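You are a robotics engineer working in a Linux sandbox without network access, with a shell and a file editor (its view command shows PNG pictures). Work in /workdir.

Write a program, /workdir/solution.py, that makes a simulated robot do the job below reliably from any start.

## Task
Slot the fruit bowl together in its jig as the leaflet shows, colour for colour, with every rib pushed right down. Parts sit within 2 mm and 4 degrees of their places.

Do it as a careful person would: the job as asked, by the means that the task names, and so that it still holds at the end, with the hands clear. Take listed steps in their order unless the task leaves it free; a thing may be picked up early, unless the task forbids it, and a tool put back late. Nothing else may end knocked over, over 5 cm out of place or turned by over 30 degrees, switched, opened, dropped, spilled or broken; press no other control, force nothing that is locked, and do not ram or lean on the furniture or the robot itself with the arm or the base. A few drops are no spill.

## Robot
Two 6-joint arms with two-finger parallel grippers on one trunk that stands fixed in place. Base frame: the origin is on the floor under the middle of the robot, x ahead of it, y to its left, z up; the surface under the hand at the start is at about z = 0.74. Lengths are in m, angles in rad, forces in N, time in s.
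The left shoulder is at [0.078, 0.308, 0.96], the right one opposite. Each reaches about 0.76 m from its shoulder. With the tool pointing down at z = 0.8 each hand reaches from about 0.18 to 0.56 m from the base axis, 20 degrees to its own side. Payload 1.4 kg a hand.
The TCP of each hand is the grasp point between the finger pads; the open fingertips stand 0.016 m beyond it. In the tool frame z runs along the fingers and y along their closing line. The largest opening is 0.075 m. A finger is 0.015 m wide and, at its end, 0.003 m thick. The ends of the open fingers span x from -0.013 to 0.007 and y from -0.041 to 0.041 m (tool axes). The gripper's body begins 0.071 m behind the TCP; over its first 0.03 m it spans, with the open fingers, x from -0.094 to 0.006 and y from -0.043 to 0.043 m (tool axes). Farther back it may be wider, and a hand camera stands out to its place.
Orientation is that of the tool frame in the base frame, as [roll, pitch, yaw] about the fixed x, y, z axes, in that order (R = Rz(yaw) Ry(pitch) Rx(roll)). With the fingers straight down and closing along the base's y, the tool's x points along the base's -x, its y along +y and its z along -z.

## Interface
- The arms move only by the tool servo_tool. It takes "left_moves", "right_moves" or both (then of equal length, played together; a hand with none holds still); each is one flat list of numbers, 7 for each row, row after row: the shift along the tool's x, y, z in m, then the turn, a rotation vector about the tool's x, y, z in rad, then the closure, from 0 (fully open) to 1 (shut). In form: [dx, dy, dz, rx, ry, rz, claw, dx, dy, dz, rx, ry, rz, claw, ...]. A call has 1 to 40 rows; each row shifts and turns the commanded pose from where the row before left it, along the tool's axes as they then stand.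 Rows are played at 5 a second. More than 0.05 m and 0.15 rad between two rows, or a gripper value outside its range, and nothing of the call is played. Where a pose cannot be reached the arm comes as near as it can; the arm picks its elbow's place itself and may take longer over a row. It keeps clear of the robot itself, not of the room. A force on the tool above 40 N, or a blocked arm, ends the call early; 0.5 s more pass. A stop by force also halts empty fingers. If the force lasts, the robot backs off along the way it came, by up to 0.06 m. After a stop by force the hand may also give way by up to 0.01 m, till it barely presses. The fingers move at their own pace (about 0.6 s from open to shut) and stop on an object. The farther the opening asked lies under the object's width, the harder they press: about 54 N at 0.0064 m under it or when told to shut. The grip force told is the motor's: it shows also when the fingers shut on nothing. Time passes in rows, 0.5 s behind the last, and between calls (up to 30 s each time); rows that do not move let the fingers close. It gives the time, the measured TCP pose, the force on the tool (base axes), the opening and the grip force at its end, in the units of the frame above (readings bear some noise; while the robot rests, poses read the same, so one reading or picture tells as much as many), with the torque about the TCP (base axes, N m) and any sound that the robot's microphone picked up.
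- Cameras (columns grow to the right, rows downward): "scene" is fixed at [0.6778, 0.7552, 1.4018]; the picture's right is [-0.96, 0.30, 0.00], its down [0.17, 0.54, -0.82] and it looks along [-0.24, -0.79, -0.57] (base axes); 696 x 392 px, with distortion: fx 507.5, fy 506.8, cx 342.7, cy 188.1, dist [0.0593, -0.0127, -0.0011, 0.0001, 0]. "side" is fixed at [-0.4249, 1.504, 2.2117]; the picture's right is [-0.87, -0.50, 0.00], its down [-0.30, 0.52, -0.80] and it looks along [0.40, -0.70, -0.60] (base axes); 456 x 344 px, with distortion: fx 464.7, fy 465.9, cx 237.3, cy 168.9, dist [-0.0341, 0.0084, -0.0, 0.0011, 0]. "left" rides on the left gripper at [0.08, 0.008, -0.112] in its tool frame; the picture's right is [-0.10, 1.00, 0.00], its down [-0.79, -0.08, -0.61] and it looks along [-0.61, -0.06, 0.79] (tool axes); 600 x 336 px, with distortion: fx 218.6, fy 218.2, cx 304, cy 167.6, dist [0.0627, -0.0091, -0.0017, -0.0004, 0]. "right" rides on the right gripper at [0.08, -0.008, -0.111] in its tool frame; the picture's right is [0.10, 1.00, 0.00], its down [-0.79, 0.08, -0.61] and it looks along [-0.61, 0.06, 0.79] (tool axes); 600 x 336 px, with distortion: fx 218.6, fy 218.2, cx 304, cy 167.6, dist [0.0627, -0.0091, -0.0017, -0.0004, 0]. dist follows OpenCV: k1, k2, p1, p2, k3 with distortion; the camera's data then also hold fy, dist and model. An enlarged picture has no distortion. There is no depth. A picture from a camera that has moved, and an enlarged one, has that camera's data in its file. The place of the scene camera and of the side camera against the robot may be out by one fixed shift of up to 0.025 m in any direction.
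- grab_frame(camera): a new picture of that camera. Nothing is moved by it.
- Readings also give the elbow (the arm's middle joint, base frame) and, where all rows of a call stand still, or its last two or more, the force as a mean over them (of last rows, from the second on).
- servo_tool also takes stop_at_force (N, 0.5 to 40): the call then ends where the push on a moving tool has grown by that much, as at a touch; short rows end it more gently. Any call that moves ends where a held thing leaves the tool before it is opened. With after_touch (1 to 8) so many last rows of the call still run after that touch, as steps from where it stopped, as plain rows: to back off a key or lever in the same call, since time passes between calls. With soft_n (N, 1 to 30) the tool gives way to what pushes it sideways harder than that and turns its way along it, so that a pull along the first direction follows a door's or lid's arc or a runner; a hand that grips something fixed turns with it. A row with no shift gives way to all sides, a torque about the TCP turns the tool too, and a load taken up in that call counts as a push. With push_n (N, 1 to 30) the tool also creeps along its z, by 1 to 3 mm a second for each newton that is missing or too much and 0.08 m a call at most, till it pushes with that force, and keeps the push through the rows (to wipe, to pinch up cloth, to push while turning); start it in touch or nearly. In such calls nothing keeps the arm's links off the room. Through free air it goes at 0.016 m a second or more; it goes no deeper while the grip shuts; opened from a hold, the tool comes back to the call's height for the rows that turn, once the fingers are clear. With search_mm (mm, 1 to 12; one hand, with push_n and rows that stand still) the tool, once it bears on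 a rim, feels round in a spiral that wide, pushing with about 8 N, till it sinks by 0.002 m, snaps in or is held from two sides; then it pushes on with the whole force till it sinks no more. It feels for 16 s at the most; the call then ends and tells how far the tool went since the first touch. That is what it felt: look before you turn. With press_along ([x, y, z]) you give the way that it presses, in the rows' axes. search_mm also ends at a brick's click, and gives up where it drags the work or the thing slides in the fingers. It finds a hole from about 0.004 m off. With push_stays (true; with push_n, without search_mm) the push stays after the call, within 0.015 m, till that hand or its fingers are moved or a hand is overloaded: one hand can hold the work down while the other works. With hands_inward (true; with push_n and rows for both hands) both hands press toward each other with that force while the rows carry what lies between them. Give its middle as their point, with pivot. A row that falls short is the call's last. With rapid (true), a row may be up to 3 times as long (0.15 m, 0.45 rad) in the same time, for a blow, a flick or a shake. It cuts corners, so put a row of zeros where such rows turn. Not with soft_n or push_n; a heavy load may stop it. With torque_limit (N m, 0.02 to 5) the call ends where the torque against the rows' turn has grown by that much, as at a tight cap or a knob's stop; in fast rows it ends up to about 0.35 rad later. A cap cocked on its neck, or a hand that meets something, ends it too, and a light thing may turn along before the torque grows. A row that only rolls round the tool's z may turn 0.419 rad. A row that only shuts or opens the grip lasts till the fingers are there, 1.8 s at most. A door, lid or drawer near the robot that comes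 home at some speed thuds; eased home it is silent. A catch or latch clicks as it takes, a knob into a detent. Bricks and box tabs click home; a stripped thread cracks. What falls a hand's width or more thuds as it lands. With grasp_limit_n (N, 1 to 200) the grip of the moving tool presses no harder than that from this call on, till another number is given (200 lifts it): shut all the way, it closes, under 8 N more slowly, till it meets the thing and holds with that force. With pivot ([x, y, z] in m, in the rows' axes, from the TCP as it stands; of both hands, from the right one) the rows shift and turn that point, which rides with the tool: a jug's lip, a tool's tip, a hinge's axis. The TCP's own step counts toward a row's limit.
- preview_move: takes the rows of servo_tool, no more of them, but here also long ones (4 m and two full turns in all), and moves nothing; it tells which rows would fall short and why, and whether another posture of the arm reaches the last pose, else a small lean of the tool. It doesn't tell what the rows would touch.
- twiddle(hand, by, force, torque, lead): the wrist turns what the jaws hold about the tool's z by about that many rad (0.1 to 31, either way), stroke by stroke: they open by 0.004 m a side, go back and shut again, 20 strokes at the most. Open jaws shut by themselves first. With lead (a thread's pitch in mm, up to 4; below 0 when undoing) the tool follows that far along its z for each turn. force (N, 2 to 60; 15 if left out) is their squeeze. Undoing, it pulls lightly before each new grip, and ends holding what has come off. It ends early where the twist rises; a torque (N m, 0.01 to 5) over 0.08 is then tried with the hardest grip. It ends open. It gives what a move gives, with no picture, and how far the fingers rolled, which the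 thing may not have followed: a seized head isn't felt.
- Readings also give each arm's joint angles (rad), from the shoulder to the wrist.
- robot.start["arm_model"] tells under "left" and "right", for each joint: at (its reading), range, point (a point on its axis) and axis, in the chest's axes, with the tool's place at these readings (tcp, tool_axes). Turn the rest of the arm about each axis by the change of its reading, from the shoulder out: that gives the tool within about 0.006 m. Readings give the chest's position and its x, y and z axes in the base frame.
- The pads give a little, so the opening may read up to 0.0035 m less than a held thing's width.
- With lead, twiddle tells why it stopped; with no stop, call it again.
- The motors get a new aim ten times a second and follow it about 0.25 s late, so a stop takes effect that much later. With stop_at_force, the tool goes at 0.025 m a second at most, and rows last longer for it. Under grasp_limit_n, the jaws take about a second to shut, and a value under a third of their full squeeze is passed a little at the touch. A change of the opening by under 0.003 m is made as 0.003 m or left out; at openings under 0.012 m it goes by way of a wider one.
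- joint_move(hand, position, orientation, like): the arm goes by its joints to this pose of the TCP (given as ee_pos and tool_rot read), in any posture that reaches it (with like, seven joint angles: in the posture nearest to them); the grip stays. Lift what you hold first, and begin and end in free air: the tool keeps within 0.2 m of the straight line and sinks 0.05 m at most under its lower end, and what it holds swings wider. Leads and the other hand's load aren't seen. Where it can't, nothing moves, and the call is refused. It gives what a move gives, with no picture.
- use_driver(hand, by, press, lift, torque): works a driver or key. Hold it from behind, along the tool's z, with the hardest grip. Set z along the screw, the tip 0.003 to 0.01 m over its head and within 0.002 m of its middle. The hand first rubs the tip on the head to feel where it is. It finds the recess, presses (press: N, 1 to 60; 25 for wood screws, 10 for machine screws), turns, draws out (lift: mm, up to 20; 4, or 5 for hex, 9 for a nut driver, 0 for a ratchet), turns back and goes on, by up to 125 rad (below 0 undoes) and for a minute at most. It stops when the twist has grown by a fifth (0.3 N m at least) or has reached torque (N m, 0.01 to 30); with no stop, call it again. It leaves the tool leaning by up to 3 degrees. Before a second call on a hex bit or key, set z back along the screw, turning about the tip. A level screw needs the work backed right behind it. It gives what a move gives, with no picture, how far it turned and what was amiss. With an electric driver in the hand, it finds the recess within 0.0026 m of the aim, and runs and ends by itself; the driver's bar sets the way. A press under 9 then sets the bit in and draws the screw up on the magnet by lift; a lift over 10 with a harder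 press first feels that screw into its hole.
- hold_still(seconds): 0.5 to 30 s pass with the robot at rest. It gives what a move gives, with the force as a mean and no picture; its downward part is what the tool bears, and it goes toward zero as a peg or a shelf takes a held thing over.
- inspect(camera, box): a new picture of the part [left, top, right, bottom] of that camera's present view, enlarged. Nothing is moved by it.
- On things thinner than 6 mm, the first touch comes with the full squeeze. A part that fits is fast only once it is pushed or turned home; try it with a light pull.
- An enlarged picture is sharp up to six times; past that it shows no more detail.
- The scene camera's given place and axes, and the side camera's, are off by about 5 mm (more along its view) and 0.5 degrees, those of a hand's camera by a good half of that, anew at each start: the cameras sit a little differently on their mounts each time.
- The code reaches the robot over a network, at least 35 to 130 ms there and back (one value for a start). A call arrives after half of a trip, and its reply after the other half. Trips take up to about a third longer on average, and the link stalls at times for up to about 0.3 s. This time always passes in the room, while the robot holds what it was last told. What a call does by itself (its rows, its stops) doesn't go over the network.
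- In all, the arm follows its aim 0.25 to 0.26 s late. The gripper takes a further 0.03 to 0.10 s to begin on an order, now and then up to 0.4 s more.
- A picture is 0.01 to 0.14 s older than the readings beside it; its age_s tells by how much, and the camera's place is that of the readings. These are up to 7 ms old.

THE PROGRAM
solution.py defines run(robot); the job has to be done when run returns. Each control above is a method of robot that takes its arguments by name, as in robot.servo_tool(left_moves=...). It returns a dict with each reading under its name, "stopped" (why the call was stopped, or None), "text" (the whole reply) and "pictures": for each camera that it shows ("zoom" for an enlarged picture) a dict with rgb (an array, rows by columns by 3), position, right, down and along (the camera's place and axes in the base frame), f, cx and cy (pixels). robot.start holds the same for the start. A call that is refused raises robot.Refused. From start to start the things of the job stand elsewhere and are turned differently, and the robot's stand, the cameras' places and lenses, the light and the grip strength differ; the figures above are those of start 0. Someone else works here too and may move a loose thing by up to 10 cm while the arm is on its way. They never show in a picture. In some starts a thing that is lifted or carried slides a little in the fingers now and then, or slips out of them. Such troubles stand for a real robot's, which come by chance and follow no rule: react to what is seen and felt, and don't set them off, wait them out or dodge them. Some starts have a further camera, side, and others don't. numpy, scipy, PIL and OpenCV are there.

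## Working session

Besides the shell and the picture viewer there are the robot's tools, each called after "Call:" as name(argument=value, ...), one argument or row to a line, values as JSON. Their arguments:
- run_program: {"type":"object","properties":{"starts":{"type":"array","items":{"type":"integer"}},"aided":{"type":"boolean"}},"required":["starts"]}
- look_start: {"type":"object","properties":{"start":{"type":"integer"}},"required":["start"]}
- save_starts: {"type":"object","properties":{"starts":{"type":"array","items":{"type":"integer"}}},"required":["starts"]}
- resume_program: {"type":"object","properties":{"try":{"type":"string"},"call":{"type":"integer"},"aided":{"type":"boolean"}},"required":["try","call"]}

Start 0 reads:
t: 0.0
left_ee_pos: [0.2888, 0.4227, 0.9636]
left_tool_rot: [3.134, 0.0, -3.138]
left_ft_force: [0.5, -0.1, -0.4]
left_wrist_torque: [-0.04, 0.01, 0.0]
left_width: 0.0749
left_grip_force: 0.0
left_joint angles: [-0.419, 0.103, 0.0, 1.782, 1.253, 1.576, -0.415]
left_elbow: [0.103, 0.3191, 1.2231]
right_ee_pos: [0.2306, -0.4965, 1.0255]
right_tool_rot: [-3.128, -0.001, 3.138]
right_ft_force: [0.7, 0.3, -0.1]
right_wrist_torque: [0.02, -0.02, -0.02]
right_width: 0.0749
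right_grip_force: 0.3
right_joint angles: [-0.735, 0.077, 0.0, 1.566, 1.491, 1.583, -0.733]
right_elbow: [0.0898, -0.327, 1.223]
chest position: [-0.0001, 0.0001, 0.9602]
chest axes: [[1.0, 0.0, 0.0], [0.0, 1.0, 0.0], [0.0, 0.0, 1.0]]
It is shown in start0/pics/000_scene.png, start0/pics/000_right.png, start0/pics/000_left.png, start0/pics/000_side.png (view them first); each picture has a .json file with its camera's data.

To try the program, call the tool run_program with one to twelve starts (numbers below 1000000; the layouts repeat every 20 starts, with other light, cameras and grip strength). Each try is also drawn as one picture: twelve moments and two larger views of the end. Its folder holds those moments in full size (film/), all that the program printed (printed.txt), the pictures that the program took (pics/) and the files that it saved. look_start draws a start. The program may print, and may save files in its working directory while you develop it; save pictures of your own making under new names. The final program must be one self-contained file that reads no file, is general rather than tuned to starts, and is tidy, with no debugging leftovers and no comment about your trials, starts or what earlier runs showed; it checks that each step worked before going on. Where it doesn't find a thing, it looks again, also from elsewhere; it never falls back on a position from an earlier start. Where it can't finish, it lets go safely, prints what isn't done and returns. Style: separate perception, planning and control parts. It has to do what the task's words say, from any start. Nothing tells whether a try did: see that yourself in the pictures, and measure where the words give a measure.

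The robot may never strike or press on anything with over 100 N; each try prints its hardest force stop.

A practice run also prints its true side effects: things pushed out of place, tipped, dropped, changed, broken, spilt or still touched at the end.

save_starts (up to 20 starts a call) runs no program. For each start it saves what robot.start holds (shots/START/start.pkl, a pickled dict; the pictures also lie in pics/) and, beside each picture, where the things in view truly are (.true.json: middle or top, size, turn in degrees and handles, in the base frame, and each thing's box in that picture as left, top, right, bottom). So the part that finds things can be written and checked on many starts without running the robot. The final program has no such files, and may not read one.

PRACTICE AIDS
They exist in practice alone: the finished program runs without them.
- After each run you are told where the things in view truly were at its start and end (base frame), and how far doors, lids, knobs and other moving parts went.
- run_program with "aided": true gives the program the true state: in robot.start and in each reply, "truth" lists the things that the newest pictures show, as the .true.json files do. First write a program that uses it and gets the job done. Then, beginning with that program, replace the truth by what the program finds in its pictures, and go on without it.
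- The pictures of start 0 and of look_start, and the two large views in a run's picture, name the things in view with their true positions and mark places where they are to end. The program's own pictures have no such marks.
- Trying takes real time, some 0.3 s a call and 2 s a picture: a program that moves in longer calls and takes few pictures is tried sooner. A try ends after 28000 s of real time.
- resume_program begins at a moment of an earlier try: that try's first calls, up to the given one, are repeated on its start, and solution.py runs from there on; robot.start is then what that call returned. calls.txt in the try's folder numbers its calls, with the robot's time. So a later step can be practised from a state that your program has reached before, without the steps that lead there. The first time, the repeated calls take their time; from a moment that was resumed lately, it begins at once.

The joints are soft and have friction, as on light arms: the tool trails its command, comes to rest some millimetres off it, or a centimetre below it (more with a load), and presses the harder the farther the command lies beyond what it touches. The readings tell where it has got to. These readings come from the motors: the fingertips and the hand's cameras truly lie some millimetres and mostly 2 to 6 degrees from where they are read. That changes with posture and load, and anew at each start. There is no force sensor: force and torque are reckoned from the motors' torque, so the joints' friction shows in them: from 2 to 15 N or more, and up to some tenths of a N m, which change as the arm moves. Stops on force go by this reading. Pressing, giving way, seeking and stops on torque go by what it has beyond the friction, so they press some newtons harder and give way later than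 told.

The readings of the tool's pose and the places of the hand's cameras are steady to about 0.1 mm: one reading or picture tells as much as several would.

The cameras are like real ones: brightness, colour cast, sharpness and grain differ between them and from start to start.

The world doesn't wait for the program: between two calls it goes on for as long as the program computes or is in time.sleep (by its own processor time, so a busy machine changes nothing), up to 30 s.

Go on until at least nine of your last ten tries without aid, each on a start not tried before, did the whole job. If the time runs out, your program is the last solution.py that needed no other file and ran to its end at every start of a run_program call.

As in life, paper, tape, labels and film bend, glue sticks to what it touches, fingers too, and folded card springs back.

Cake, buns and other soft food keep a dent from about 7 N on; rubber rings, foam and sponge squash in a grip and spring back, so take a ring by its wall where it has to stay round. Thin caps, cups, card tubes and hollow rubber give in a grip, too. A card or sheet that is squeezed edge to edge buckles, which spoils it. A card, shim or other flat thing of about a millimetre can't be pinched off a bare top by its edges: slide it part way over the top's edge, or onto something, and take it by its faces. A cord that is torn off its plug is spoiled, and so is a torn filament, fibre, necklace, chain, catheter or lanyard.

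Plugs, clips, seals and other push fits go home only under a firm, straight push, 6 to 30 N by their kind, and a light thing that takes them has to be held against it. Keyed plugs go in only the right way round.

```bash
cd /workdir; ls -laR . | head -50; cat start0/pics/*.json; nproc; free -g; python3 -c "import numpy, scipy, cv2, PIL; print(numpy.__version__, scipy.__version__, cv2.__version__, PIL.__version__)"
```

```text
.:
total 16
drwxr-xr-x  4 agent agent 4096 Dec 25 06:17 .
drwxr-xr-x 22 root  root  4096 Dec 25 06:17 ..
drwxr-xr-x  2 agent agent 4096 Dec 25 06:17 pics
drwxr-xr-x  3 agent agent 4096 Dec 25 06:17 start0

./pics:
total 8
drwxr-xr-x 2 agent agent 4096 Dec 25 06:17 .
drwxr-xr-x 4 agent agent 4096 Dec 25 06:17 ..

./start0:
total 12
drwxr-xr-x 3 agent agent 4096 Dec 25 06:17 .
drwxr-xr-x 4 agent agent 4096 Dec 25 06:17 ..
drwxr-xr-x 2 agent agent 4096 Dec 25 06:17 pics

./start0/pics:
total 1172
drwxr-xr-x 2 agent agent   4096 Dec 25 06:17 .
drwxr-xr-x 3 agent agent   4096 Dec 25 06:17 ..
-rw-r--r-- 1 agent agent    279 Jan  1  1970 000_left.json
-rw-r--r-- 1 agent agent 257913 Jan  1  1970 000_left.png
-rw-r--r-- 1 agent agent    279 Jan  1  1970 000_right.json
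-rw-r--r-- 1 agent agent 254739 Jan  1  1970 000_right.png
-rw-r--r-- 1 agent agent    276 Jan  1  1970 000_scene.json
-rw-r--r-- 1 agent agent 403426 Jan  1  1970 000_scene.png
-rw-r--r-- 1 agent agent    275 Jan  1  1970 000_side.json
-rw-r--r-- 1 agent agent 249934 Jan  1  1970 000_side.png
{"position": [0.2089, 0.4298, 1.0745], "right": [0.0938, 0.9956, 0.0074], "down": [0.7879, -0.0788, 0.6107], "along": [0.6086, -0.0515, -0.7919], "f": 218.6, "cx": 304.0, "cy": 167.6, "fy": 218.2, "dist": [0.0627, -0.0091, -0.0017, -0.0004, 0], "model": "radial", "age_s": 0.049}{"position": [0.1505, -0.5027, 1.1374], "right": [-0.0944, 0.9954, -0.0137], "down": [0.7882, 0.0832, 0.6098], "along": [0.6082, 0.0468, -0.7924], "f": 218.6, "cx": 304.0, "cy": 167.6, "fy": 218.2, "dist": [0.0627, -0.0091, -0.0017, -0.0004, 0], "model": "radial", "age_s": 0.03}{"position": [0.6778, 0.7552, 1.4018], "right": [-0.9554, 0.2953, 0.0], "down": [0.168, 0.5433, -0.8226], "along": [-0.2429, -0.7859, -0.5687], "f": 507.5, "cx": 342.7, "cy": 188.1, "fy": 506.8, "dist": [0.0593, -0.0127, -0.0011, 0.0001, 0], "model": "radial", "age_s": 0.059}{"position": [-0.4249, 1.504, 2.2117], "right": [-0.8687, -0.4953, 0.0], "down": [-0.2963, 0.5196, -0.8014], "along": [0.3969, -0.6962, -0.5982], "f": 464.7, "cx": 237.3, "cy": 168.9, "fy": 465.9, "dist": [-0.0341, 0.0084, -0.0, 0.0011, 0], "model": "radial", "age_s": 0.046}2
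               total        used        free      shared  buff/cache   available
Mem:               3           0           3           0           0           3
Swap:              0           0           0
2.3.5 1.16.1 4.12.0 12.3.0
```

View /workdir/start0/pics/000_scene.png

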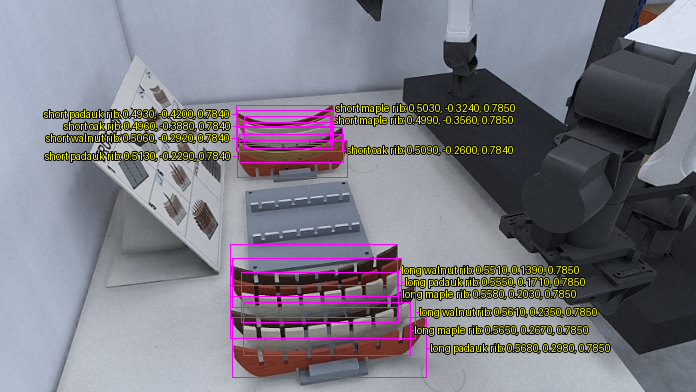

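View /workdir/start0/pics/000_right.png

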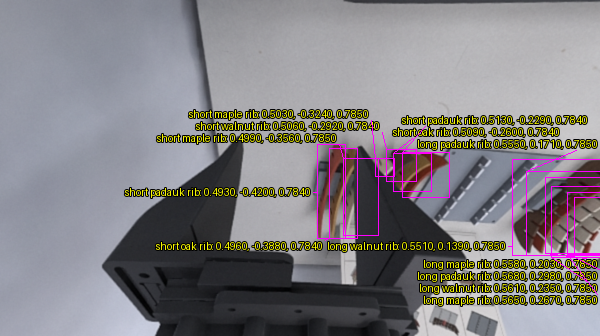

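View /workdir/start0/pics/000_left.png

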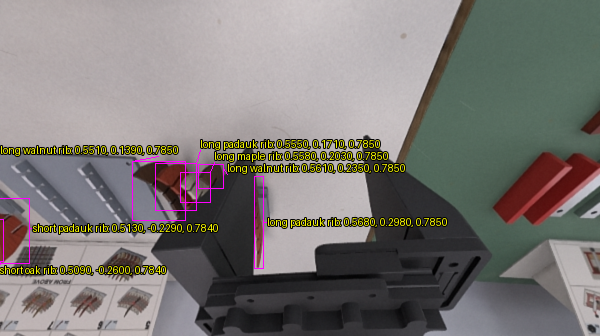

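View /workdir/start0/pics/000_side.png

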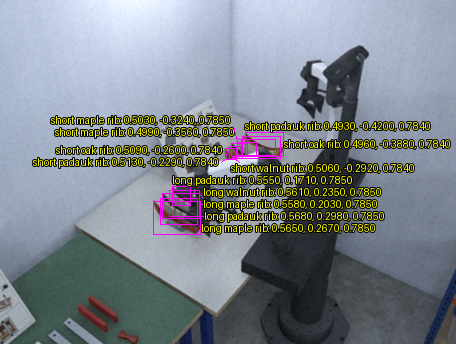

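Call:
save_starts(
  starts=[0,1,2,3,4,5,6,7,8,9,10,11,12,13,14,15,16,17,18,19],
)

```text
shots/0: start.pkl, pics/000_scene.true.json, pics/000_right.true.json, pics/000_left.true.json, pics/000_side.true.json
shots/1: start.pkl, pics/000_scene.true.json, pics/000_right.true.json, pics/000_left.true.json, pics/000_side.true.json
shots/2: start.pkl, pics/000_scene.true.json, pics/000_right.true.json, pics/000_left.true.json, pics/000_side.true.json
shots/3: start.pkl, pics/000_scene.true.json, pics/000_right.true.json, pics/000_left.true.json, pics/000_side.true.json
shots/4: start.pkl, pics/000_scene.true.json, pics/000_right.true.json, pics/000_left.true.json, pics/000_side.true.json
shots/5: start.pkl, pics/000_scene.true.json, pics/000_right.true.json, pics/000_left.true.json, pics/000_side.true.json
shots/6: start.pkl, pics/000_scene.true.json, pics/000_right.true.json, pics/000_left.true.json, pics/000_side.true.json
shots/7: start.pkl, pics/000_scene.true.json, pics/000_right.true.json, pics/000_left.true.json, pics/000_side.true.json
shots/8: start.pkl, pics/000_scene.true.json, pics/000_right.true.json, pics/000_left.true.json, pics/000_side.true.json
shots/9: start.pkl, pics/000_scene.true.json, pics/000_right.true.json, pics/000_left.true.json, pics/000_side.true.json
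shots/10: start.pkl, pics/000_scene.true.json, pics/000_right.true.json, pics/000_left.true.json, pics/000_side.true.json
shots/11: start.pkl, pics/000_scene.true.json, pics/000_right.true.json, pics/000_left.true.json, pics/000_side.true.json
shots/12: start.pkl, pics/000_scene.true.json, pics/000_right.true.json, pics/000_left.true.json, pics/000_side.true.json
shots/13: start.pkl, pics/000_scene.true.json, pics/000_right.true.json, pics/000_left.true.json, pics/000_side.true.json
shots/14: start.pkl, pics/000_scene.true.json, pics/000_right.true.json, pics/000_left.true.json, pics/000_side.true.json
shots/15: start.pkl, pics/000_scene.true.json, pics/000_right.true.json, pics/000_left.true.json, pics/000_side.true.json
shots/16: start.pkl, pics/000_scene.true.json, pics/000_right.true.json, pics/000_left.true.json, pics/000_side.true.json
shots/17: start.pkl, pics/000_scene.true.json, pics/000_right.true.json, pics/000_left.true.json, pics/000_side.true.json
shots/18: start.pkl, pics/000_scene.true.json, pics/000_right.true.json, pics/000_left.true.json, pics/000_side.true.json
shots/19: start.pkl, pics/000_scene.true.json, pics/000_right.true.json, pics/000_left.true.json, pics/000_side.true.json
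```

```bash
cd /workdir; ls -la shots/0 shots/0/pics; cat shots/0/pics/000_scene.true.json; python3 -c "
import pickle
d=pickle.load(open('shots/0/start.pkl','rb'))
for k,v in d.items():
    if k=='pictures':
        for c,p in v.items(): print(c,{a:(b.shape if a=='rgb' else b) for a,b in p.items()})
    else: print(k,':',v)
"
```

```text
shots/0:
total 2460
drwxr-xr-x  3 agent agent    4096 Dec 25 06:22 .
drwxr-xr-x 22 agent agent    4096 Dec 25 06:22 ..
drwxr-xr-x  2 agent agent    4096 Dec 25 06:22 pics
-rw-r--r--  1 agent agent 2504147 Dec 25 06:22 start.pkl

shots/0/pics:
total 1160
drwxr-xr-x 2 agent agent   4096 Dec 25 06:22 .
drwxr-xr-x 3 agent agent   4096 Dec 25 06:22 ..
-rw-r--r-- 1 agent agent    279 Jan  1  1970 000_left.json
-rw-r--r-- 1 agent agent 255163 Jan  1  1970 000_left.png
-rw-r--r-- 1 agent agent   2125 Jan  1  1970 000_left.true.json
-rw-r--r-- 1 agent agent    279 Jan  1  1970 000_right.json
-rw-r--r-- 1 agent agent 237051 Jan  1  1970 000_right.png
-rw-r--r-- 1 agent agent   2302 Jan  1  1970 000_right.true.json
-rw-r--r-- 1 agent agent    276 Jan  1  1970 000_scene.json
-rw-r--r-- 1 agent agent 401102 Jan  1  1970 000_scene.png
-rw-r--r-- 1 agent agent   2302 Jan  1  1970 000_scene.true.json
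-rw-r--r-- 1 agent agent    275 Jan  1  1970 000_side.json
-rw-r--r-- 1 agent agent 246535 Jan  1  1970 000_side.png
-rw-r--r-- 1 agent agent   2273 Jan  1  1970 000_side.true.json
{"time_s": 0.0, "things": [{"name": "long maple rib", "centre": [0.558, 0.203, 0.785], "size": [0.246, 0.006, 0.071], "yaw": -6.0, "tilt": 0, "foot_top_z": [0.749, 0.82], "box": [241, 272, 398, 322]}, {"name": "long padauk rib", "centre": [0.568, 0.298, 0.785], "size": [0.273, 0.006, 0.071], "yaw": -6.0, "tilt": 0, "foot_top_z": [0.749, 0.82], "box": [232, 317, 426, 377]}, {"name": "long walnut rib", "centre": [0.551, 0.139, 0.785], "size": [0.28, 0.006, 0.071], "yaw": -6.0, "tilt": 0, "foot_top_z": [0.749, 0.82], "box": [230, 244, 397, 296]}, {"name": "long walnut rib", "centre": [0.561, 0.235, 0.785], "size": [0.28, 0.006, 0.071], "yaw": -6.0, "tilt": 0, "foot_top_z": [0.749, 0.82], "box": [230, 285, 415, 338]}, {"name": "long padauk rib", "centre": [0.555, 0.171, 0.785], "size": [0.273, 0.006, 0.071], "yaw": -6.0, "tilt": 0, "foot_top_z": [0.749, 0.82], "box": [232, 258, 401, 307]}, {"name": "long maple rib", "centre": [0.565, 0.267, 0.785], "size": [0.246, 0.006, 0.071], "yaw": -6.0, "tilt": 0, "foot_top_z": [0.749, 0.82], "box": [243, 302, 410, 355]}, {"name": "short maple rib", "centre": [0.499, -0.356, 0.785], "size": [0.211, 0.006, 0.071], "yaw": -6.0, "tilt": 0, "foot_top_z": [0.749, 0.82], "box": [244, 116, 330, 145]}, {"name": "short oak rib", "centre": [0.509, -0.26, 0.784], "size": [0.238, 0.006, 0.071], "yaw": -6.0, "tilt": 0, "foot_top_z": [0.749, 0.82], "box": [239, 134, 343, 162]}, {"name": "short padauk rib", "centre": [0.493, -0.42, 0.784], "size": [0.247, 0.006, 0.071], "yaw": -6.0, "tilt": 0, "foot_top_z": [0.749, 0.82], "box": [236, 105, 333, 126]}, {"name": "short walnut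 rib", "centre": [0.506, -0.292, 0.784], "size": [0.248, 0.006, 0.071], "yaw": -6.0, "tilt": 0, "foot_top_z": [0.749, 0.82], "box": [236, 127, 342, 151]}, {"name": "short padauk rib", "centre": [0.513, -0.229, 0.784], "size": [0.247, 0.006, 0.071], "yaw": -6.0, "tilt": 0, "foot_top_z": [0.749, 0.82], "box": [237, 140, 347, 177]}, {"name": "short oak rib", "centre": [0.496, -0.388, 0.784], "size": [0.238, 0.006, 0.071], "yaw": -6.0, "tilt": 0, "foot_top_z": [0.749, 0.82], "box": [237, 110, 333, 143]}, {"name": "short maple rib", "centre": [0.503, -0.324, 0.785], "size": [0.211, 0.006, 0.071], "yaw": -6.0, "tilt": 0, "foot_top_z": [0.749, 0.82], "box": [244, 122, 332, 148]}]}stopped : None
text : t: 0.0
left_ee_pos: [0.2888, 0.4227, 0.9636]
left_tool_rot: [3.134, 0.0, -3.138]
left_ft_force: [0.5, -0.1, -0.4]
left_wrist_torque: [-0.04, 0.01, 0.0]
left_width: 0.0749
left_grip_force: 0.0
left_joint angles: [-0.419, 0.103, 0.0, 1.782, 1.253, 1.576, -0.415]
left_elbow: [0.103, 0.3191, 1.2231]
right_ee_pos: [0.2306, -0.4965, 1.0255]
right_tool_rot: [-3.128, -0.001, 3.138]
right_ft_force: [0.7, 0.3, -0.1]
right_wrist_torque: [0.02, -0.02, -0.02]
right_width: 0.0749
right_grip_force: 0.3
right_joint angles: [-0.735, 0.077, 0.0, 1.566, 1.491, 1.583, -0.733]
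right_elbow: [0.0898, -0.327, 1.223]
chest position: [-0.0001, 0.0001, 0.9602]
chest axes: [[1.0, 0.0, 0.0], [0.0, 1.0, 0.0], [0.0, 0.0, 1.0]]
t : 0.0
left_ee_pos : [0.2888, 0.4227, 0.9636]
left_tool_rot : [3.134, 0.0, -3.138]
left_ft_force : [0.5, -0.1, -0.4]
left_wrist_torque : [-0.04, 0.01, 0.0]
left_width : 0.0749
left_grip_force : 0.0
left_joint angles : [-0.419, 0.103, 0.0, 1.782, 1.253, 1.576, -0.415]
left_elbow : [0.103, 0.3191, 1.2231]
right_ee_pos : [0.2306, -0.4965, 1.0255]
right_tool_rot : [-3.128, -0.001, 3.138]
right_ft_force : [0.7, 0.3, -0.1]
right_wrist_torque : [0.02, -0.02, -0.02]
right_width : 0.0749
right_grip_force : 0.3
right_joint angles : [-0.735, 0.077, 0.0, 1.566, 1.491, 1.583, -0.733]
right_elbow : [0.0898, -0.327, 1.223]
chest position : [-0.0001, 0.0001, 0.9602]
chest axes : [[1.0, 0.0, 0.0], [0.0, 1.0, 0.0], [0.0, 0.0, 1.0]]
scene {'position': array([0.6778, 0.7552, 1.4018]), 'right': array([-0.9554,  0.2953,  0.    ]), 'down': array([ 0.168 ,  0.5433, -0.8226]), 'along': array([-0.2429, -0.7859, -0.5687]), 'f': 507.5, 'cx': 342.7, 'cy': 188.1, 'fy': 506.8, 'dist': array([ 0.0593, -0.0127, -0.0011,  0.0001,  0.    ]), 'model': 'radial', 'age_s': 0.059, 'rgb': (392, 696, 3)}
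right {'position': array([ 0.1505, -0.5027,  1.1374]), 'right': array([-0.0944,  0.9954, -0.0137]), 'down': array([0.7882, 0.0832, 0.6098]), 'along': array([ 0.6082,  0.0468, -0.7924]), 'f': 218.6, 'cx': 304.0, 'cy': 167.6, 'fy': 218.2, 'dist': array([ 0.0627, -0.0091, -0.0017, -0.0004,  0.    ]), 'model': 'radial', 'age_s': 0.03, 'rgb': (336, 600, 3)}
left {'position': array([0.2089, 0.4298, 1.0745]), 'right': array([0.0938, 0.9956, 0.0074]), 'down': array([ 0.7879, -0.0788,  0.6107]), 'along': array([ 0.6086, -0.0515, -0.7919]), 'f': 218.6, 'cx': 304.0, 'cy': 167.6, 'fy': 218.2, 'dist': array([ 0.0627, -0.0091, -0.0017, -0.0004,  0.    ]), 'model': 'radial', 'age_s': 0.049, 'rgb': (336, 600, 3)}
side {'position': array([-0.4249,  1.504 ,  2.2117]), 'right': array([-0.8687, -0.4953,  0.    ]), 'down': array([-0.2963,  0.5196, -0.8014]), 'along': array([ 0.3969, -0.6962, -0.5982]), 'f': 464.7, 'cx': 237.3, 'cy': 168.9, 'fy': 465.9, 'dist': array([-0.0341,  0.0084, -0.    ,  0.0011,  0.    ]), 'model': 'radial', 'age_s': 0.046, 'rgb': (344, 456, 3)}
arm_model : {'left': {'at': [-0.4194, 0.1035, 0.0, 1.78216, 1.25402, 1.57673, -0.41556], 'range': [[-2.58309, 3.01942], [-1.53589, 2.05949], [0.0, 0.0], [0.03491, 3.05433], [-1.53589, 1.53589], [0.03491, 3.10669], [-2.05949, 2.05949]], 'point': [[0.06, 0.3, -0.0409], [0.0783, 0.3081, 0.0], [0.0783, 0.3081, 0.0], [0.1032, 0.3192, 0.2626], [0.3329, 0.4217, 0.2438], [0.3691, 0.4378, 0.1699], [0.333, 0.422, 0.1345]], 'axis': [[0.0, 0.0, -1.0], [-0.4073, 0.9133, 0.0], [0.0, 0.0, 0.0], [-0.4073, 0.9133, 0.0], [-0.4073, 0.9133, 0.0], [0.9133, 0.4073, 0.0021], [0.0005, -0.0063, 1.0]], 'slides': [False, False, False, False, False, False, False], 'tcp': [0.2889, 0.4226, 0.0035], 'tool_axes': [[-1.0, -0.004, 0.0005], [-0.004, 1.0, 0.0063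], [-0.0005, 0.0063, -1.0]]}, 'right': {'at': [-0.73531, 0.07697, 0.0, 1.56469, 1.49069, 1.58249, -0.73269], 'range': [[-2.58309, 3.01942], [-1.53589, 2.05949], [0.0, 0.0], [0.03491, 3.05433], [-1.53589, 1.53589], [0.03491, 3.10669], [-2.05949, 2.05949]], 'point': [[0.06, -0.3, -0.0409], [0.0748, -0.3134, 0.0], [0.0748, -0.3134, 0.0], [0.0899, -0.327, 0.2632], [0.2743, -0.4938, 0.3057], [0.3041, -0.5208, 0.2321], [0.2747, -0.4948, 0.1964]], 'axis': [[0.0, 0.0, 1.0], [0.6709, 0.7416, 0.0], [0.0, 0.0, 0.0], [0.6709, 0.7416, 0.0], [0.6709, 0.7416, 0.0], [-0.7416, 0.6708, -0.0091], [-0.0011, -0.0148, -0.9999]], 'slides': [False, False, False, False, False, False, False], 'tcp': [0.2306, -0.4966, 0.0655], 'tool_axes': [[-1.0, 0.0028, 0.001], [0.0028, 0.9999, -0.0148], [-0.0011, -0.0148, -0.9999]]}}
```

```bash
cd /workdir; cat > montage.py <<'E'
import sys
from PIL import Image, ImageDraw
def montage(files, out, cols=3, scale=1.0, labels=None):
    ims=[Image.open(f).convert('RGB') if isinstance(f,str) else f for f in files]
    w=max(i.width for i in ims); h=max(i.height for i in ims)
    w=int(w*scale);h=int(h*scale)
    rows=(len(ims)+cols-1)//cols
    M=Image.new('RGB',(w*cols,h*rows))
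    for k,i in enumerate(ims):
        i=i.resize((int(i.width*scale),int(i.height*scale)),Image.LANCZOS)
        if labels: ImageDraw.Draw(i).text((3,3),labels[k],fill=(255,255,0))
        M.paste(i,((k%cols)*w,(k//cols)*h))
    M.save(out)
if __name__=='__main__':
    out=sys.argv[1];cols=int(sys.argv[2]);sc=float(sys.argv[3]);f=sys.argv[4:]
    montage(f,out,cols,sc,[x[-30:] for x in f])
E
python3 montage.py m1.png 3 0.9 shots/{0,1,2,3,4,5,6,7,8}/pics/000_scene.png
python3 montage.py m2.png 3 0.9 shots/{9,10,11,12,13,14,15,16,17,18,19}/pics/000_scene.png
python3 -c "
import pickle,json
for s in range(20):
    d=pickle.load(open(f'shots/{s}/start.pkl','rb'))
    t=json.load(open(f'shots/{s}/pics/000_scene.true.json'))['things']
    L=sorted([x for x in t if x['name'].startswith('long')],key=lambda x:x['centre'][1]);S=sorted([x for x in t if x['name'].startswith('short')],key=lambda x:x['centre'][1])
    print(s,list(d['pictures']),d['pictures']['scene']['position'],d['pictures']['scene']['along'],d['pictures']['scene']['f'],d['pictures']['scene']['rgb'].shape,d['chest position'])
    for G in (L,S):
        print('   ',len(G),G[0]['centre'],G[-1]['centre'],G[0]['yaw'],G[0]['foot_top_z'],[(x['name'].split()[1],x['size'][0]) for x in G])
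"
```

```text
0 ['scene', 'right', 'left', 'side'] [0.6778 0.7552 1.4018] [-0.2429 -0.7859 -0.5687] 507.5 (392, 696, 3) [-0.0001, 0.0001, 0.9602]
    6 [0.551, 0.139, 0.785] [0.568, 0.298, 0.785] -6.0 [0.749, 0.82] [('walnut', 0.28), ('padauk', 0.273), ('maple', 0.246), ('walnut', 0.28), ('maple', 0.246), ('padauk', 0.273)]
    7 [0.493, -0.42, 0.784] [0.513, -0.229, 0.784] -6.0 [0.749, 0.82] [('padauk', 0.247), ('oak', 0.238), ('maple', 0.211), ('maple', 0.211), ('walnut', 0.248), ('oak', 0.238), ('padauk', 0.247)]
1 ['scene', 'right', 'left', 'side'] [0.1162 0.4703 1.6316] [ 0.3007 -0.5093 -0.8064] 382.9 (392, 696, 3) [-0.0, 0.0001, 0.96]
    6 [0.551, 0.089, 0.785] [0.568, 0.248, 0.785] -6.0 [0.749, 0.82] [('walnut', 0.28), ('padauk', 0.273), ('maple', 0.246), ('walnut', 0.28), ('maple', 0.246), ('padauk', 0.273)]
    7 [0.493, -0.47, 0.784] [0.513, -0.279, 0.784] -6.0 [0.749, 0.82] [('padauk', 0.247), ('oak', 0.238), ('maple', 0.211), ('maple', 0.211), ('walnut', 0.248), ('oak', 0.238), ('padauk', 0.247)]
2 ['scene', 'right', 'left', 'side'] [0.2211 0.5697 1.597 ] [ 0.2536 -0.56   -0.7887] 381.0 (392, 696, 3) [-0.0, 0.0001, 0.96]
    6 [0.551, 0.139, 0.785] [0.568, 0.298, 0.785] -6.0 [0.749, 0.82] [('walnut', 0.28), ('padauk', 0.273), ('maple', 0.246), ('walnut', 0.28), ('maple', 0.246), ('padauk', 0.273)]
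    7 [0.493, -0.42, 0.784] [0.513, -0.229, 0.784] -6.0 [0.749, 0.82] [('padauk', 0.247), ('oak', 0.238), ('maple', 0.211), ('maple', 0.211), ('walnut', 0.248), ('oak', 0.238), ('padauk', 0.247)]
3 ['scene', 'right', 'left', 'side'] [0.2318 0.4714 1.6815] [ 0.2621 -0.5203 -0.8128] 478.5 (392, 696, 3) [0.0001, -0.0001, 0.9599]
    6 [0.551, 0.139, 0.785] [0.568, 0.298, 0.785] -6.0 [0.749, 0.82] [('walnut', 0.28), ('padauk', 0.273), ('maple', 0.246), ('walnut', 0.28), ('maple', 0.246), ('padauk', 0.273)]
    7 [0.493, -0.42, 0.784] [0.513, -0.229, 0.784] -6.0 [0.749, 0.82] [('padauk', 0.247), ('oak', 0.238), ('maple', 0.211), ('maple', 0.211), ('walnut', 0.248), ('oak', 0.238), ('padauk', 0.247)]
4 ['scene', 'right', 'left', 'side'] [0.2792 0.6176 1.5678] [ 0.2383 -0.6735 -0.6997] 518.6 (392, 696, 3) [-0.0001, -0.0, 0.96]
    6 [0.551, 0.139, 0.785] [0.568, 0.298, 0.785] -6.0 [0.749, 0.82] [('walnut', 0.28), ('padauk', 0.273), ('maple', 0.246), ('walnut', 0.28), ('maple', 0.246), ('padauk', 0.273)]
    7 [0.493, -0.42, 0.784] [0.513, -0.229, 0.784] -6.0 [0.749, 0.82] [('padauk', 0.247), ('oak', 0.238), ('maple', 0.211), ('maple', 0.211), ('walnut', 0.248), ('oak', 0.238), ('padauk', 0.247)]
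5 ['scene', 'right', 'left', 'side'] [0.0278 0.4401 1.6087] [ 0.4605 -0.5415 -0.7034] 541.6 (392, 696, 3) [-0.0001, 0.0001, 0.96]
    6 [0.551, 0.139, 0.785] [0.568, 0.298, 0.785] -6.0 [0.749, 0.82] [('walnut', 0.28), ('padauk', 0.273), ('maple', 0.246), ('walnut', 0.28), ('maple', 0.246), ('padauk', 0.273)]
    7 [0.493, -0.42, 0.784] [0.513, -0.229, 0.784] -6.0 [0.749, 0.82] [('padauk', 0.247), ('oak', 0.238), ('maple', 0.211), ('maple', 0.211), ('walnut', 0.248), ('oak', 0.238), ('padauk', 0.247)]
6 ['scene', 'right', 'left', 'side'] [0.2693 0.5793 1.5847] [ 0.2364 -0.6965 -0.6774] 541.6 (392, 696, 3) [0.0001, 0.0001, 0.9599]
    6 [0.551, 0.04, 0.785] [0.568, 0.199, 0.785] -6.0 [0.749, 0.82] [('walnut', 0.28), ('padauk', 0.273), ('maple', 0.246), ('walnut', 0.28), ('maple', 0.246), ('padauk', 0.273)]
    7 [0.493, -0.519, 0.784] [0.513, -0.328, 0.784] -6.0 [0.749, 0.82] [('padauk', 0.247), ('oak', 0.238), ('maple', 0.211), ('maple', 0.211), ('walnut', 0.248), ('oak', 0.238), ('padauk', 0.247)]
7 ['scene', 'right', 'left', 'side'] [0.1764 0.4271 1.6893] [ 0.3085 -0.4667 -0.8289] 469.0 (392, 696, 3) [0.0001, 0.0, 0.96]
    6 [0.551, 0.139, 0.785] [0.568, 0.298, 0.785] -6.0 [0.749, 0.82] [('walnut', 0.28), ('padauk', 0.273), ('maple', 0.246), ('walnut', 0.28), ('maple', 0.246), ('padauk', 0.273)]
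    7 [0.493, -0.42, 0.784] [0.513, -0.229, 0.784] -6.0 [0.749, 0.82] [('padauk', 0.247), ('oak', 0.238), ('maple', 0.211), ('maple', 0.211), ('walnut', 0.248), ('oak', 0.238), ('padauk', 0.247)]
8 ['scene', 'right', 'left', 'side'] [0.2773 0.5672 1.6224] [ 0.2357 -0.6213 -0.7473] 511.4 (392, 696, 3) [0.0001, -0.0001, 0.9599]
    6 [0.551, 0.139, 0.785] [0.568, 0.298, 0.785] -6.0 [0.749, 0.82] [('walnut', 0.28), ('padauk', 0.273), ('maple', 0.246), ('walnut', 0.28), ('maple', 0.246), ('padauk', 0.273)]
    7 [0.493, -0.42, 0.784] [0.513, -0.229, 0.784] -6.0 [0.749, 0.82] [('padauk', 0.247), ('oak', 0.238), ('maple', 0.211), ('maple', 0.211), ('walnut', 0.248), ('oak', 0.238), ('padauk', 0.247)]
9 ['scene', 'right', 'left', 'side'] [0.0497 0.7546 1.85  ] [ 0.3032 -0.5754 -0.7596] 541.6 (392, 696, 3) [0.0001, -0.0, 0.96]
    6 [0.551, 0.14, 0.785] [0.568, 0.299, 0.785] -6.0 [0.749, 0.82] [('walnut', 0.28), ('padauk', 0.273), ('maple', 0.246), ('walnut', 0.28), ('maple', 0.246), ('padauk', 0.273)]
    7 [0.493, -0.419, 0.784] [0.513, -0.228, 0.784] -6.0 [0.749, 0.82] [('padauk', 0.247), ('oak', 0.238), ('maple', 0.211), ('maple', 0.211), ('walnut', 0.248), ('oak', 0.238), ('padauk', 0.247)]
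10 ['scene', 'right', 'left', 'side'] [0.168  0.4549 1.6738] [ 0.3213 -0.5055 -0.8008] 499.9 (392, 696, 3) [0.0001, -0.0, 0.96]
    6 [0.551, 0.139, 0.785] [0.568, 0.298, 0.785] -6.0 [0.749, 0.82] [('walnut', 0.28), ('padauk', 0.273), ('maple', 0.246), ('walnut', 0.28), ('maple', 0.246), ('padauk', 0.273)]
    7 [0.493, -0.42, 0.784] [0.513, -0.229, 0.784] -6.0 [0.749, 0.82] [('padauk', 0.247), ('oak', 0.238), ('maple', 0.211), ('maple', 0.211), ('walnut', 0.248), ('oak', 0.238), ('padauk', 0.247)]
11 ['scene', 'right', 'left', 'side'] [0.2554 0.5767 1.5857] [ 0.2169 -0.619  -0.7549] 385.0 (392, 696, 3) [-0.0001, -0.0002, 0.9601]
    6 [0.551, 0.04, 0.785] [0.568, 0.199, 0.785] -6.0 [0.749, 0.82] [('walnut', 0.28), ('padauk', 0.273), ('maple', 0.246), ('walnut', 0.28), ('maple', 0.246), ('padauk', 0.273)]
    7 [0.493, -0.519, 0.784] [0.513, -0.328, 0.784] -6.0 [0.749, 0.82] [('padauk', 0.247), ('oak', 0.238), ('maple', 0.211), ('maple', 0.211), ('walnut', 0.248), ('oak', 0.238), ('padauk', 0.247)]
12 ['scene', 'right', 'left', 'side'] [0.1344 0.4378 1.6433] [ 0.2978 -0.4917 -0.8182] 368.9 (392, 696, 3) [-0.0001, 0.0002, 0.96]
    6 [0.551, 0.039, 0.785] [0.568, 0.198, 0.785] -6.0 [0.749, 0.82] [('walnut', 0.28), ('padauk', 0.273), ('maple', 0.246), ('walnut', 0.28), ('maple', 0.246), ('padauk', 0.273)]
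    7 [0.493, -0.52, 0.784] [0.513, -0.329, 0.784] -6.0 [0.749, 0.82] [('padauk', 0.247), ('oak', 0.238), ('maple', 0.211), ('maple', 0.211), ('walnut', 0.248), ('oak', 0.238), ('padauk', 0.247)]
13 ['scene', 'right', 'left', 'side'] [0.275  0.6356 1.5455] [ 0.2377 -0.717  -0.6554] 541.6 (392, 696, 3) [0.0, 0.0002, 0.9598]
    6 [0.551, 0.089, 0.785] [0.568, 0.248, 0.785] -6.0 [0.749, 0.82] [('walnut', 0.28), ('padauk', 0.273), ('maple', 0.246), ('walnut', 0.28), ('maple', 0.246), ('padauk', 0.273)]
    7 [0.493, -0.47, 0.784] [0.513, -0.279, 0.784] -6.0 [0.749, 0.82] [('padauk', 0.247), ('oak', 0.238), ('maple', 0.211), ('maple', 0.211), ('walnut', 0.248), ('oak', 0.238), ('padauk', 0.247)]
14 ['scene', 'right', 'left', 'side'] [ 0.0351 -0.4263  1.6728] [ 0.3705  0.3517 -0.8597] 376.8 (392, 696, 3) [-0.0001, 0.0002, 0.9601]
    6 [0.551, 0.139, 0.785] [0.568, 0.298, 0.785] -6.0 [0.749, 0.82] [('walnut', 0.28), ('padauk', 0.273), ('maple', 0.246), ('walnut', 0.28), ('maple', 0.246), ('padauk', 0.273)]
    7 [0.493, -0.42, 0.784] [0.513, -0.229, 0.784] -6.0 [0.749, 0.82] [('padauk', 0.247), ('oak', 0.238), ('maple', 0.211), ('maple', 0.211), ('walnut', 0.248), ('oak', 0.238), ('padauk', 0.247)]
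15 ['scene', 'right', 'left', 'side'] [ 0.1696 -0.4942  1.6983] [ 0.2967  0.4508 -0.8419] 450.5 (392, 696, 3) [0.0001, 0.0, 0.96]
    6 [0.551, 0.139, 0.785] [0.568, 0.298, 0.785] -6.0 [0.749, 0.82] [('walnut', 0.28), ('padauk', 0.273), ('maple', 0.246), ('walnut', 0.28), ('maple', 0.246), ('padauk', 0.273)]
    7 [0.493, -0.42, 0.784] [0.513, -0.229, 0.784] -6.0 [0.749, 0.82] [('padauk', 0.247), ('oak', 0.238), ('maple', 0.211), ('maple', 0.211), ('walnut', 0.248), ('oak', 0.238), ('padauk', 0.247)]
16 ['scene', 'right', 'left', 'side'] [0.6578 0.6826 1.5096] [-0.2137 -0.7066 -0.6746] 462.8 (392, 696, 3) [0.0, 0.0, 0.9599]
    6 [0.551, 0.139, 0.785] [0.568, 0.298, 0.785] -6.0 [0.749, 0.82] [('walnut', 0.28), ('padauk', 0.273), ('maple', 0.246), ('walnut', 0.28), ('maple', 0.246), ('padauk', 0.273)]
    7 [0.493, -0.42, 0.784] [0.513, -0.229, 0.784] -6.0 [0.749, 0.82] [('padauk', 0.247), ('oak', 0.238), ('maple', 0.211), ('maple', 0.211), ('walnut', 0.248), ('oak', 0.238), ('padauk', 0.247)]
17 ['scene', 'right', 'left', 'side'] [-0.0139  1.2055  1.9986] [ 0.2904 -0.702  -0.6503] 541.6 (392, 696, 3) [-0.0001, -0.0001, 0.9599]
    6 [0.551, 0.139, 0.785] [0.568, 0.298, 0.785] -6.0 [0.749, 0.82] [('walnut', 0.28), ('padauk', 0.273), ('maple', 0.246), ('walnut', 0.28), ('maple', 0.246), ('padauk', 0.273)]
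    7 [0.493, -0.42, 0.784] [0.513, -0.229, 0.784] -6.0 [0.749, 0.82] [('padauk', 0.247), ('oak', 0.238), ('maple', 0.211), ('maple', 0.211), ('walnut', 0.248), ('oak', 0.238), ('padauk', 0.247)]
18 ['scene', 'right', 'left', 'side'] [0.0814 0.673  1.9386] [ 0.286  -0.4997 -0.8176] 541.6 (392, 696, 3) [0.0001, 0.0, 0.9599]
    6 [0.551, 0.139, 0.785] [0.568, 0.298, 0.785] -6.0 [0.749, 0.82] [('walnut', 0.28), ('padauk', 0.273), ('maple', 0.246), ('walnut', 0.28), ('maple', 0.246), ('padauk', 0.273)]
    7 [0.493, -0.42, 0.784] [0.513, -0.229, 0.784] -6.0 [0.749, 0.82] [('padauk', 0.247), ('oak', 0.238), ('maple', 0.211), ('maple', 0.211), ('walnut', 0.248), ('oak', 0.238), ('padauk', 0.247)]
19 ['scene', 'right', 'left', 'side'] [ 0.1674 -0.4869  1.6941] [ 0.3277  0.4288 -0.8419] 455.9 (392, 696, 3) [-0.0001, 0.0, 0.96]
    6 [0.551, 0.14, 0.785] [0.568, 0.299, 0.785] -6.0 [0.749, 0.82] [('walnut', 0.28), ('padauk', 0.273), ('maple', 0.246), ('walnut', 0.28), ('maple', 0.246), ('padauk', 0.273)]
    7 [0.493, -0.419, 0.784] [0.513, -0.228, 0.784] -6.0 [0.749, 0.82] [('padauk', 0.247), ('oak', 0.238), ('maple', 0.211), ('maple', 0.211), ('walnut', 0.248), ('oak', 0.238), ('padauk', 0.247)]
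```

View /workdir/m1.png

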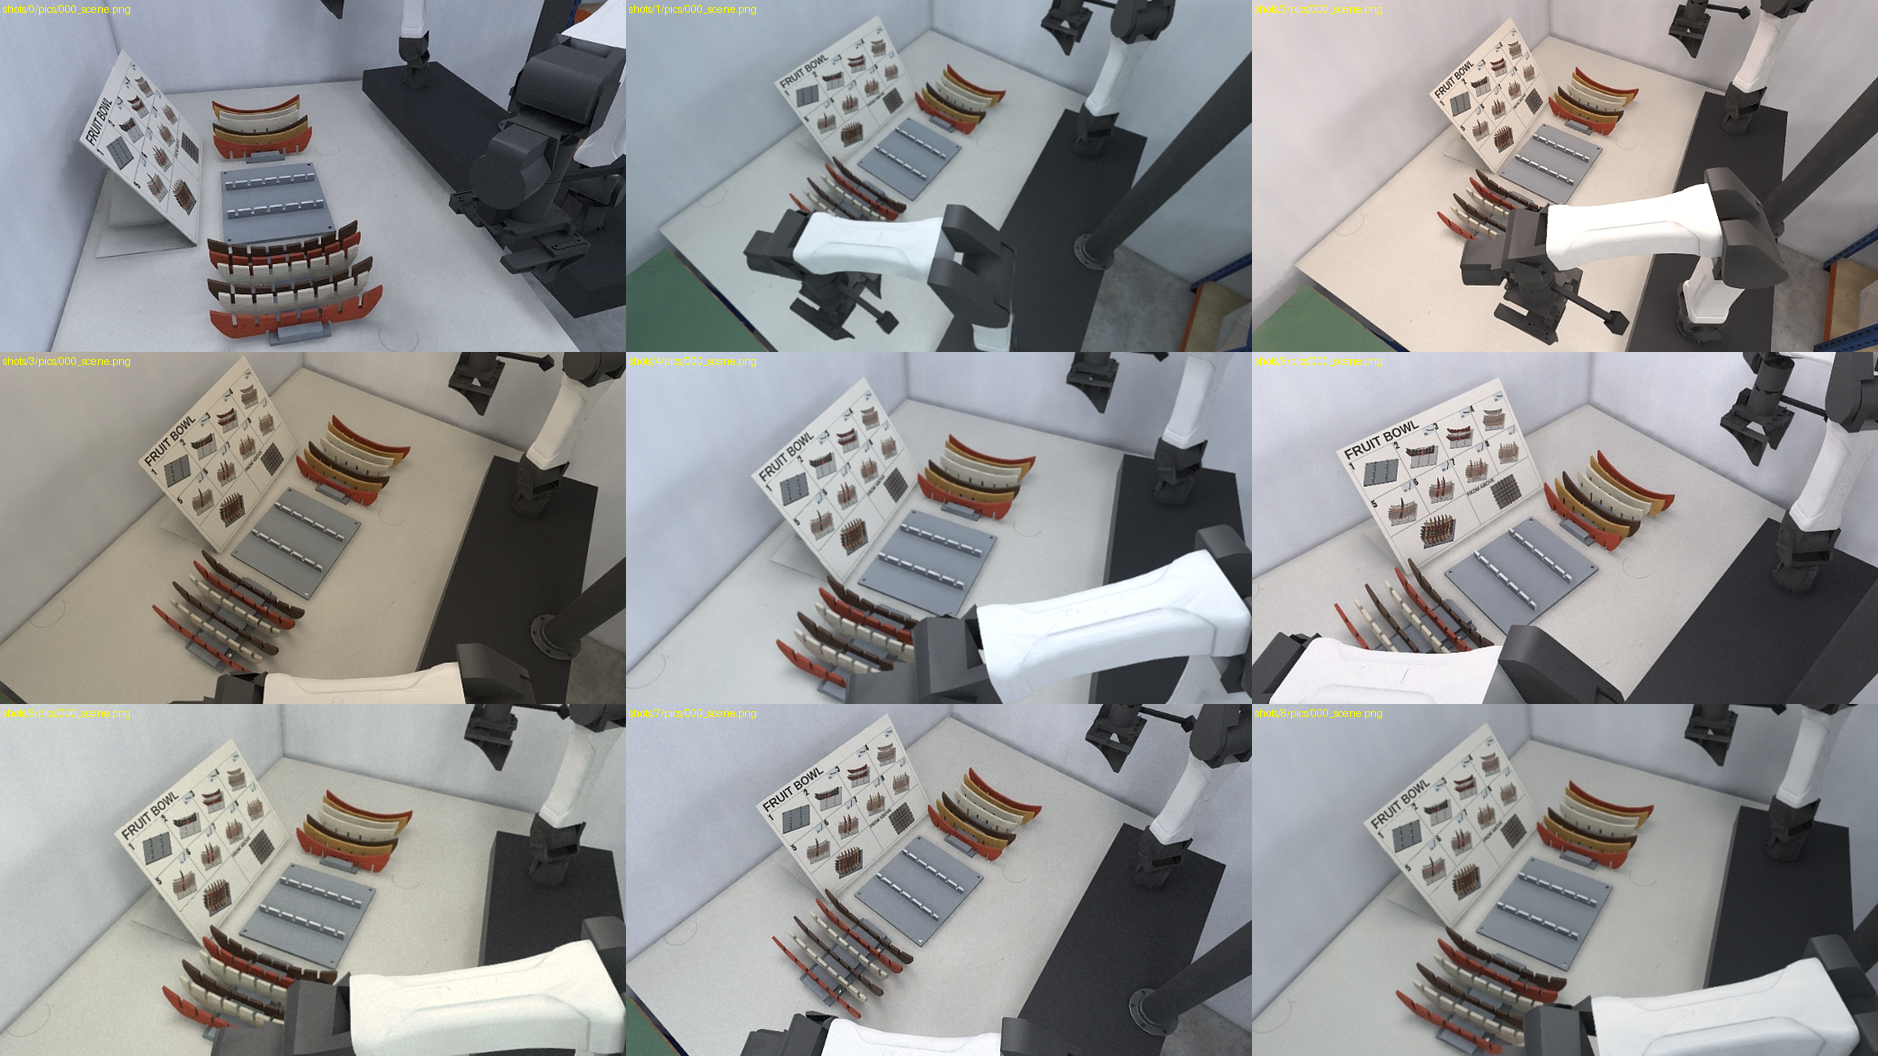

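View /workdir/m2.png

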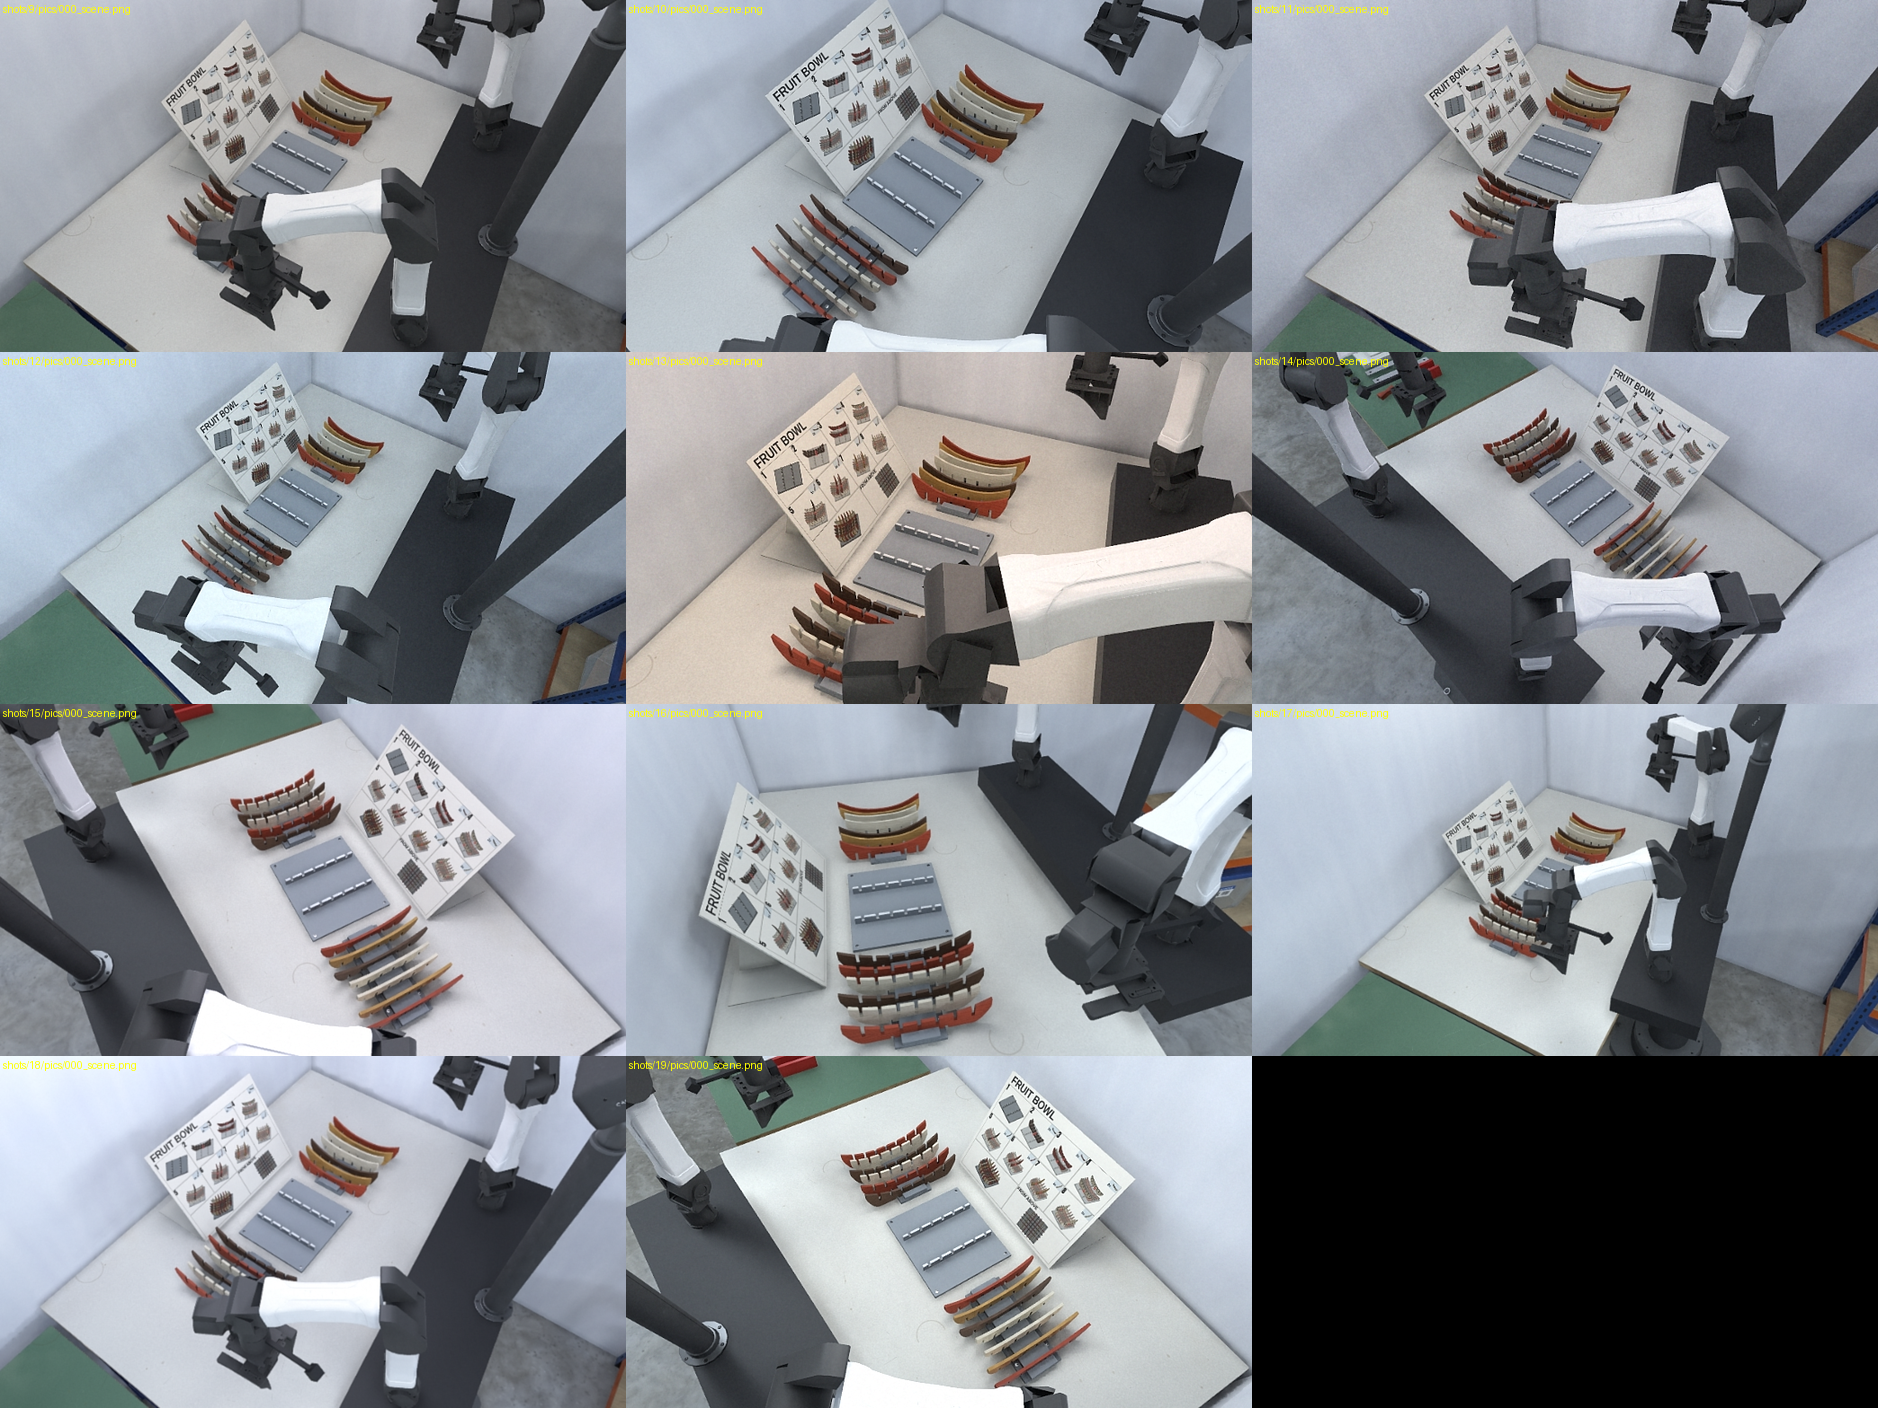

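```bash
cd /workdir; cat > solution.py <<'E'
import numpy as np
def run(robot):
    for box in ([90,25,330,265],[95,80,215,200],[170,40,290,160],[140,140,260,260],[210,90,330,210],[235,170,405,320],[320,100,480,230],[80,230,300,392]):
        r=robot.inspect(camera='scene',box=box)
        print({k:(v.shape if k=='rgb' else v) for k,v in r['pictures']['zoom'].items()})
    print(r['text'])
E
```

```text
(no output)
```

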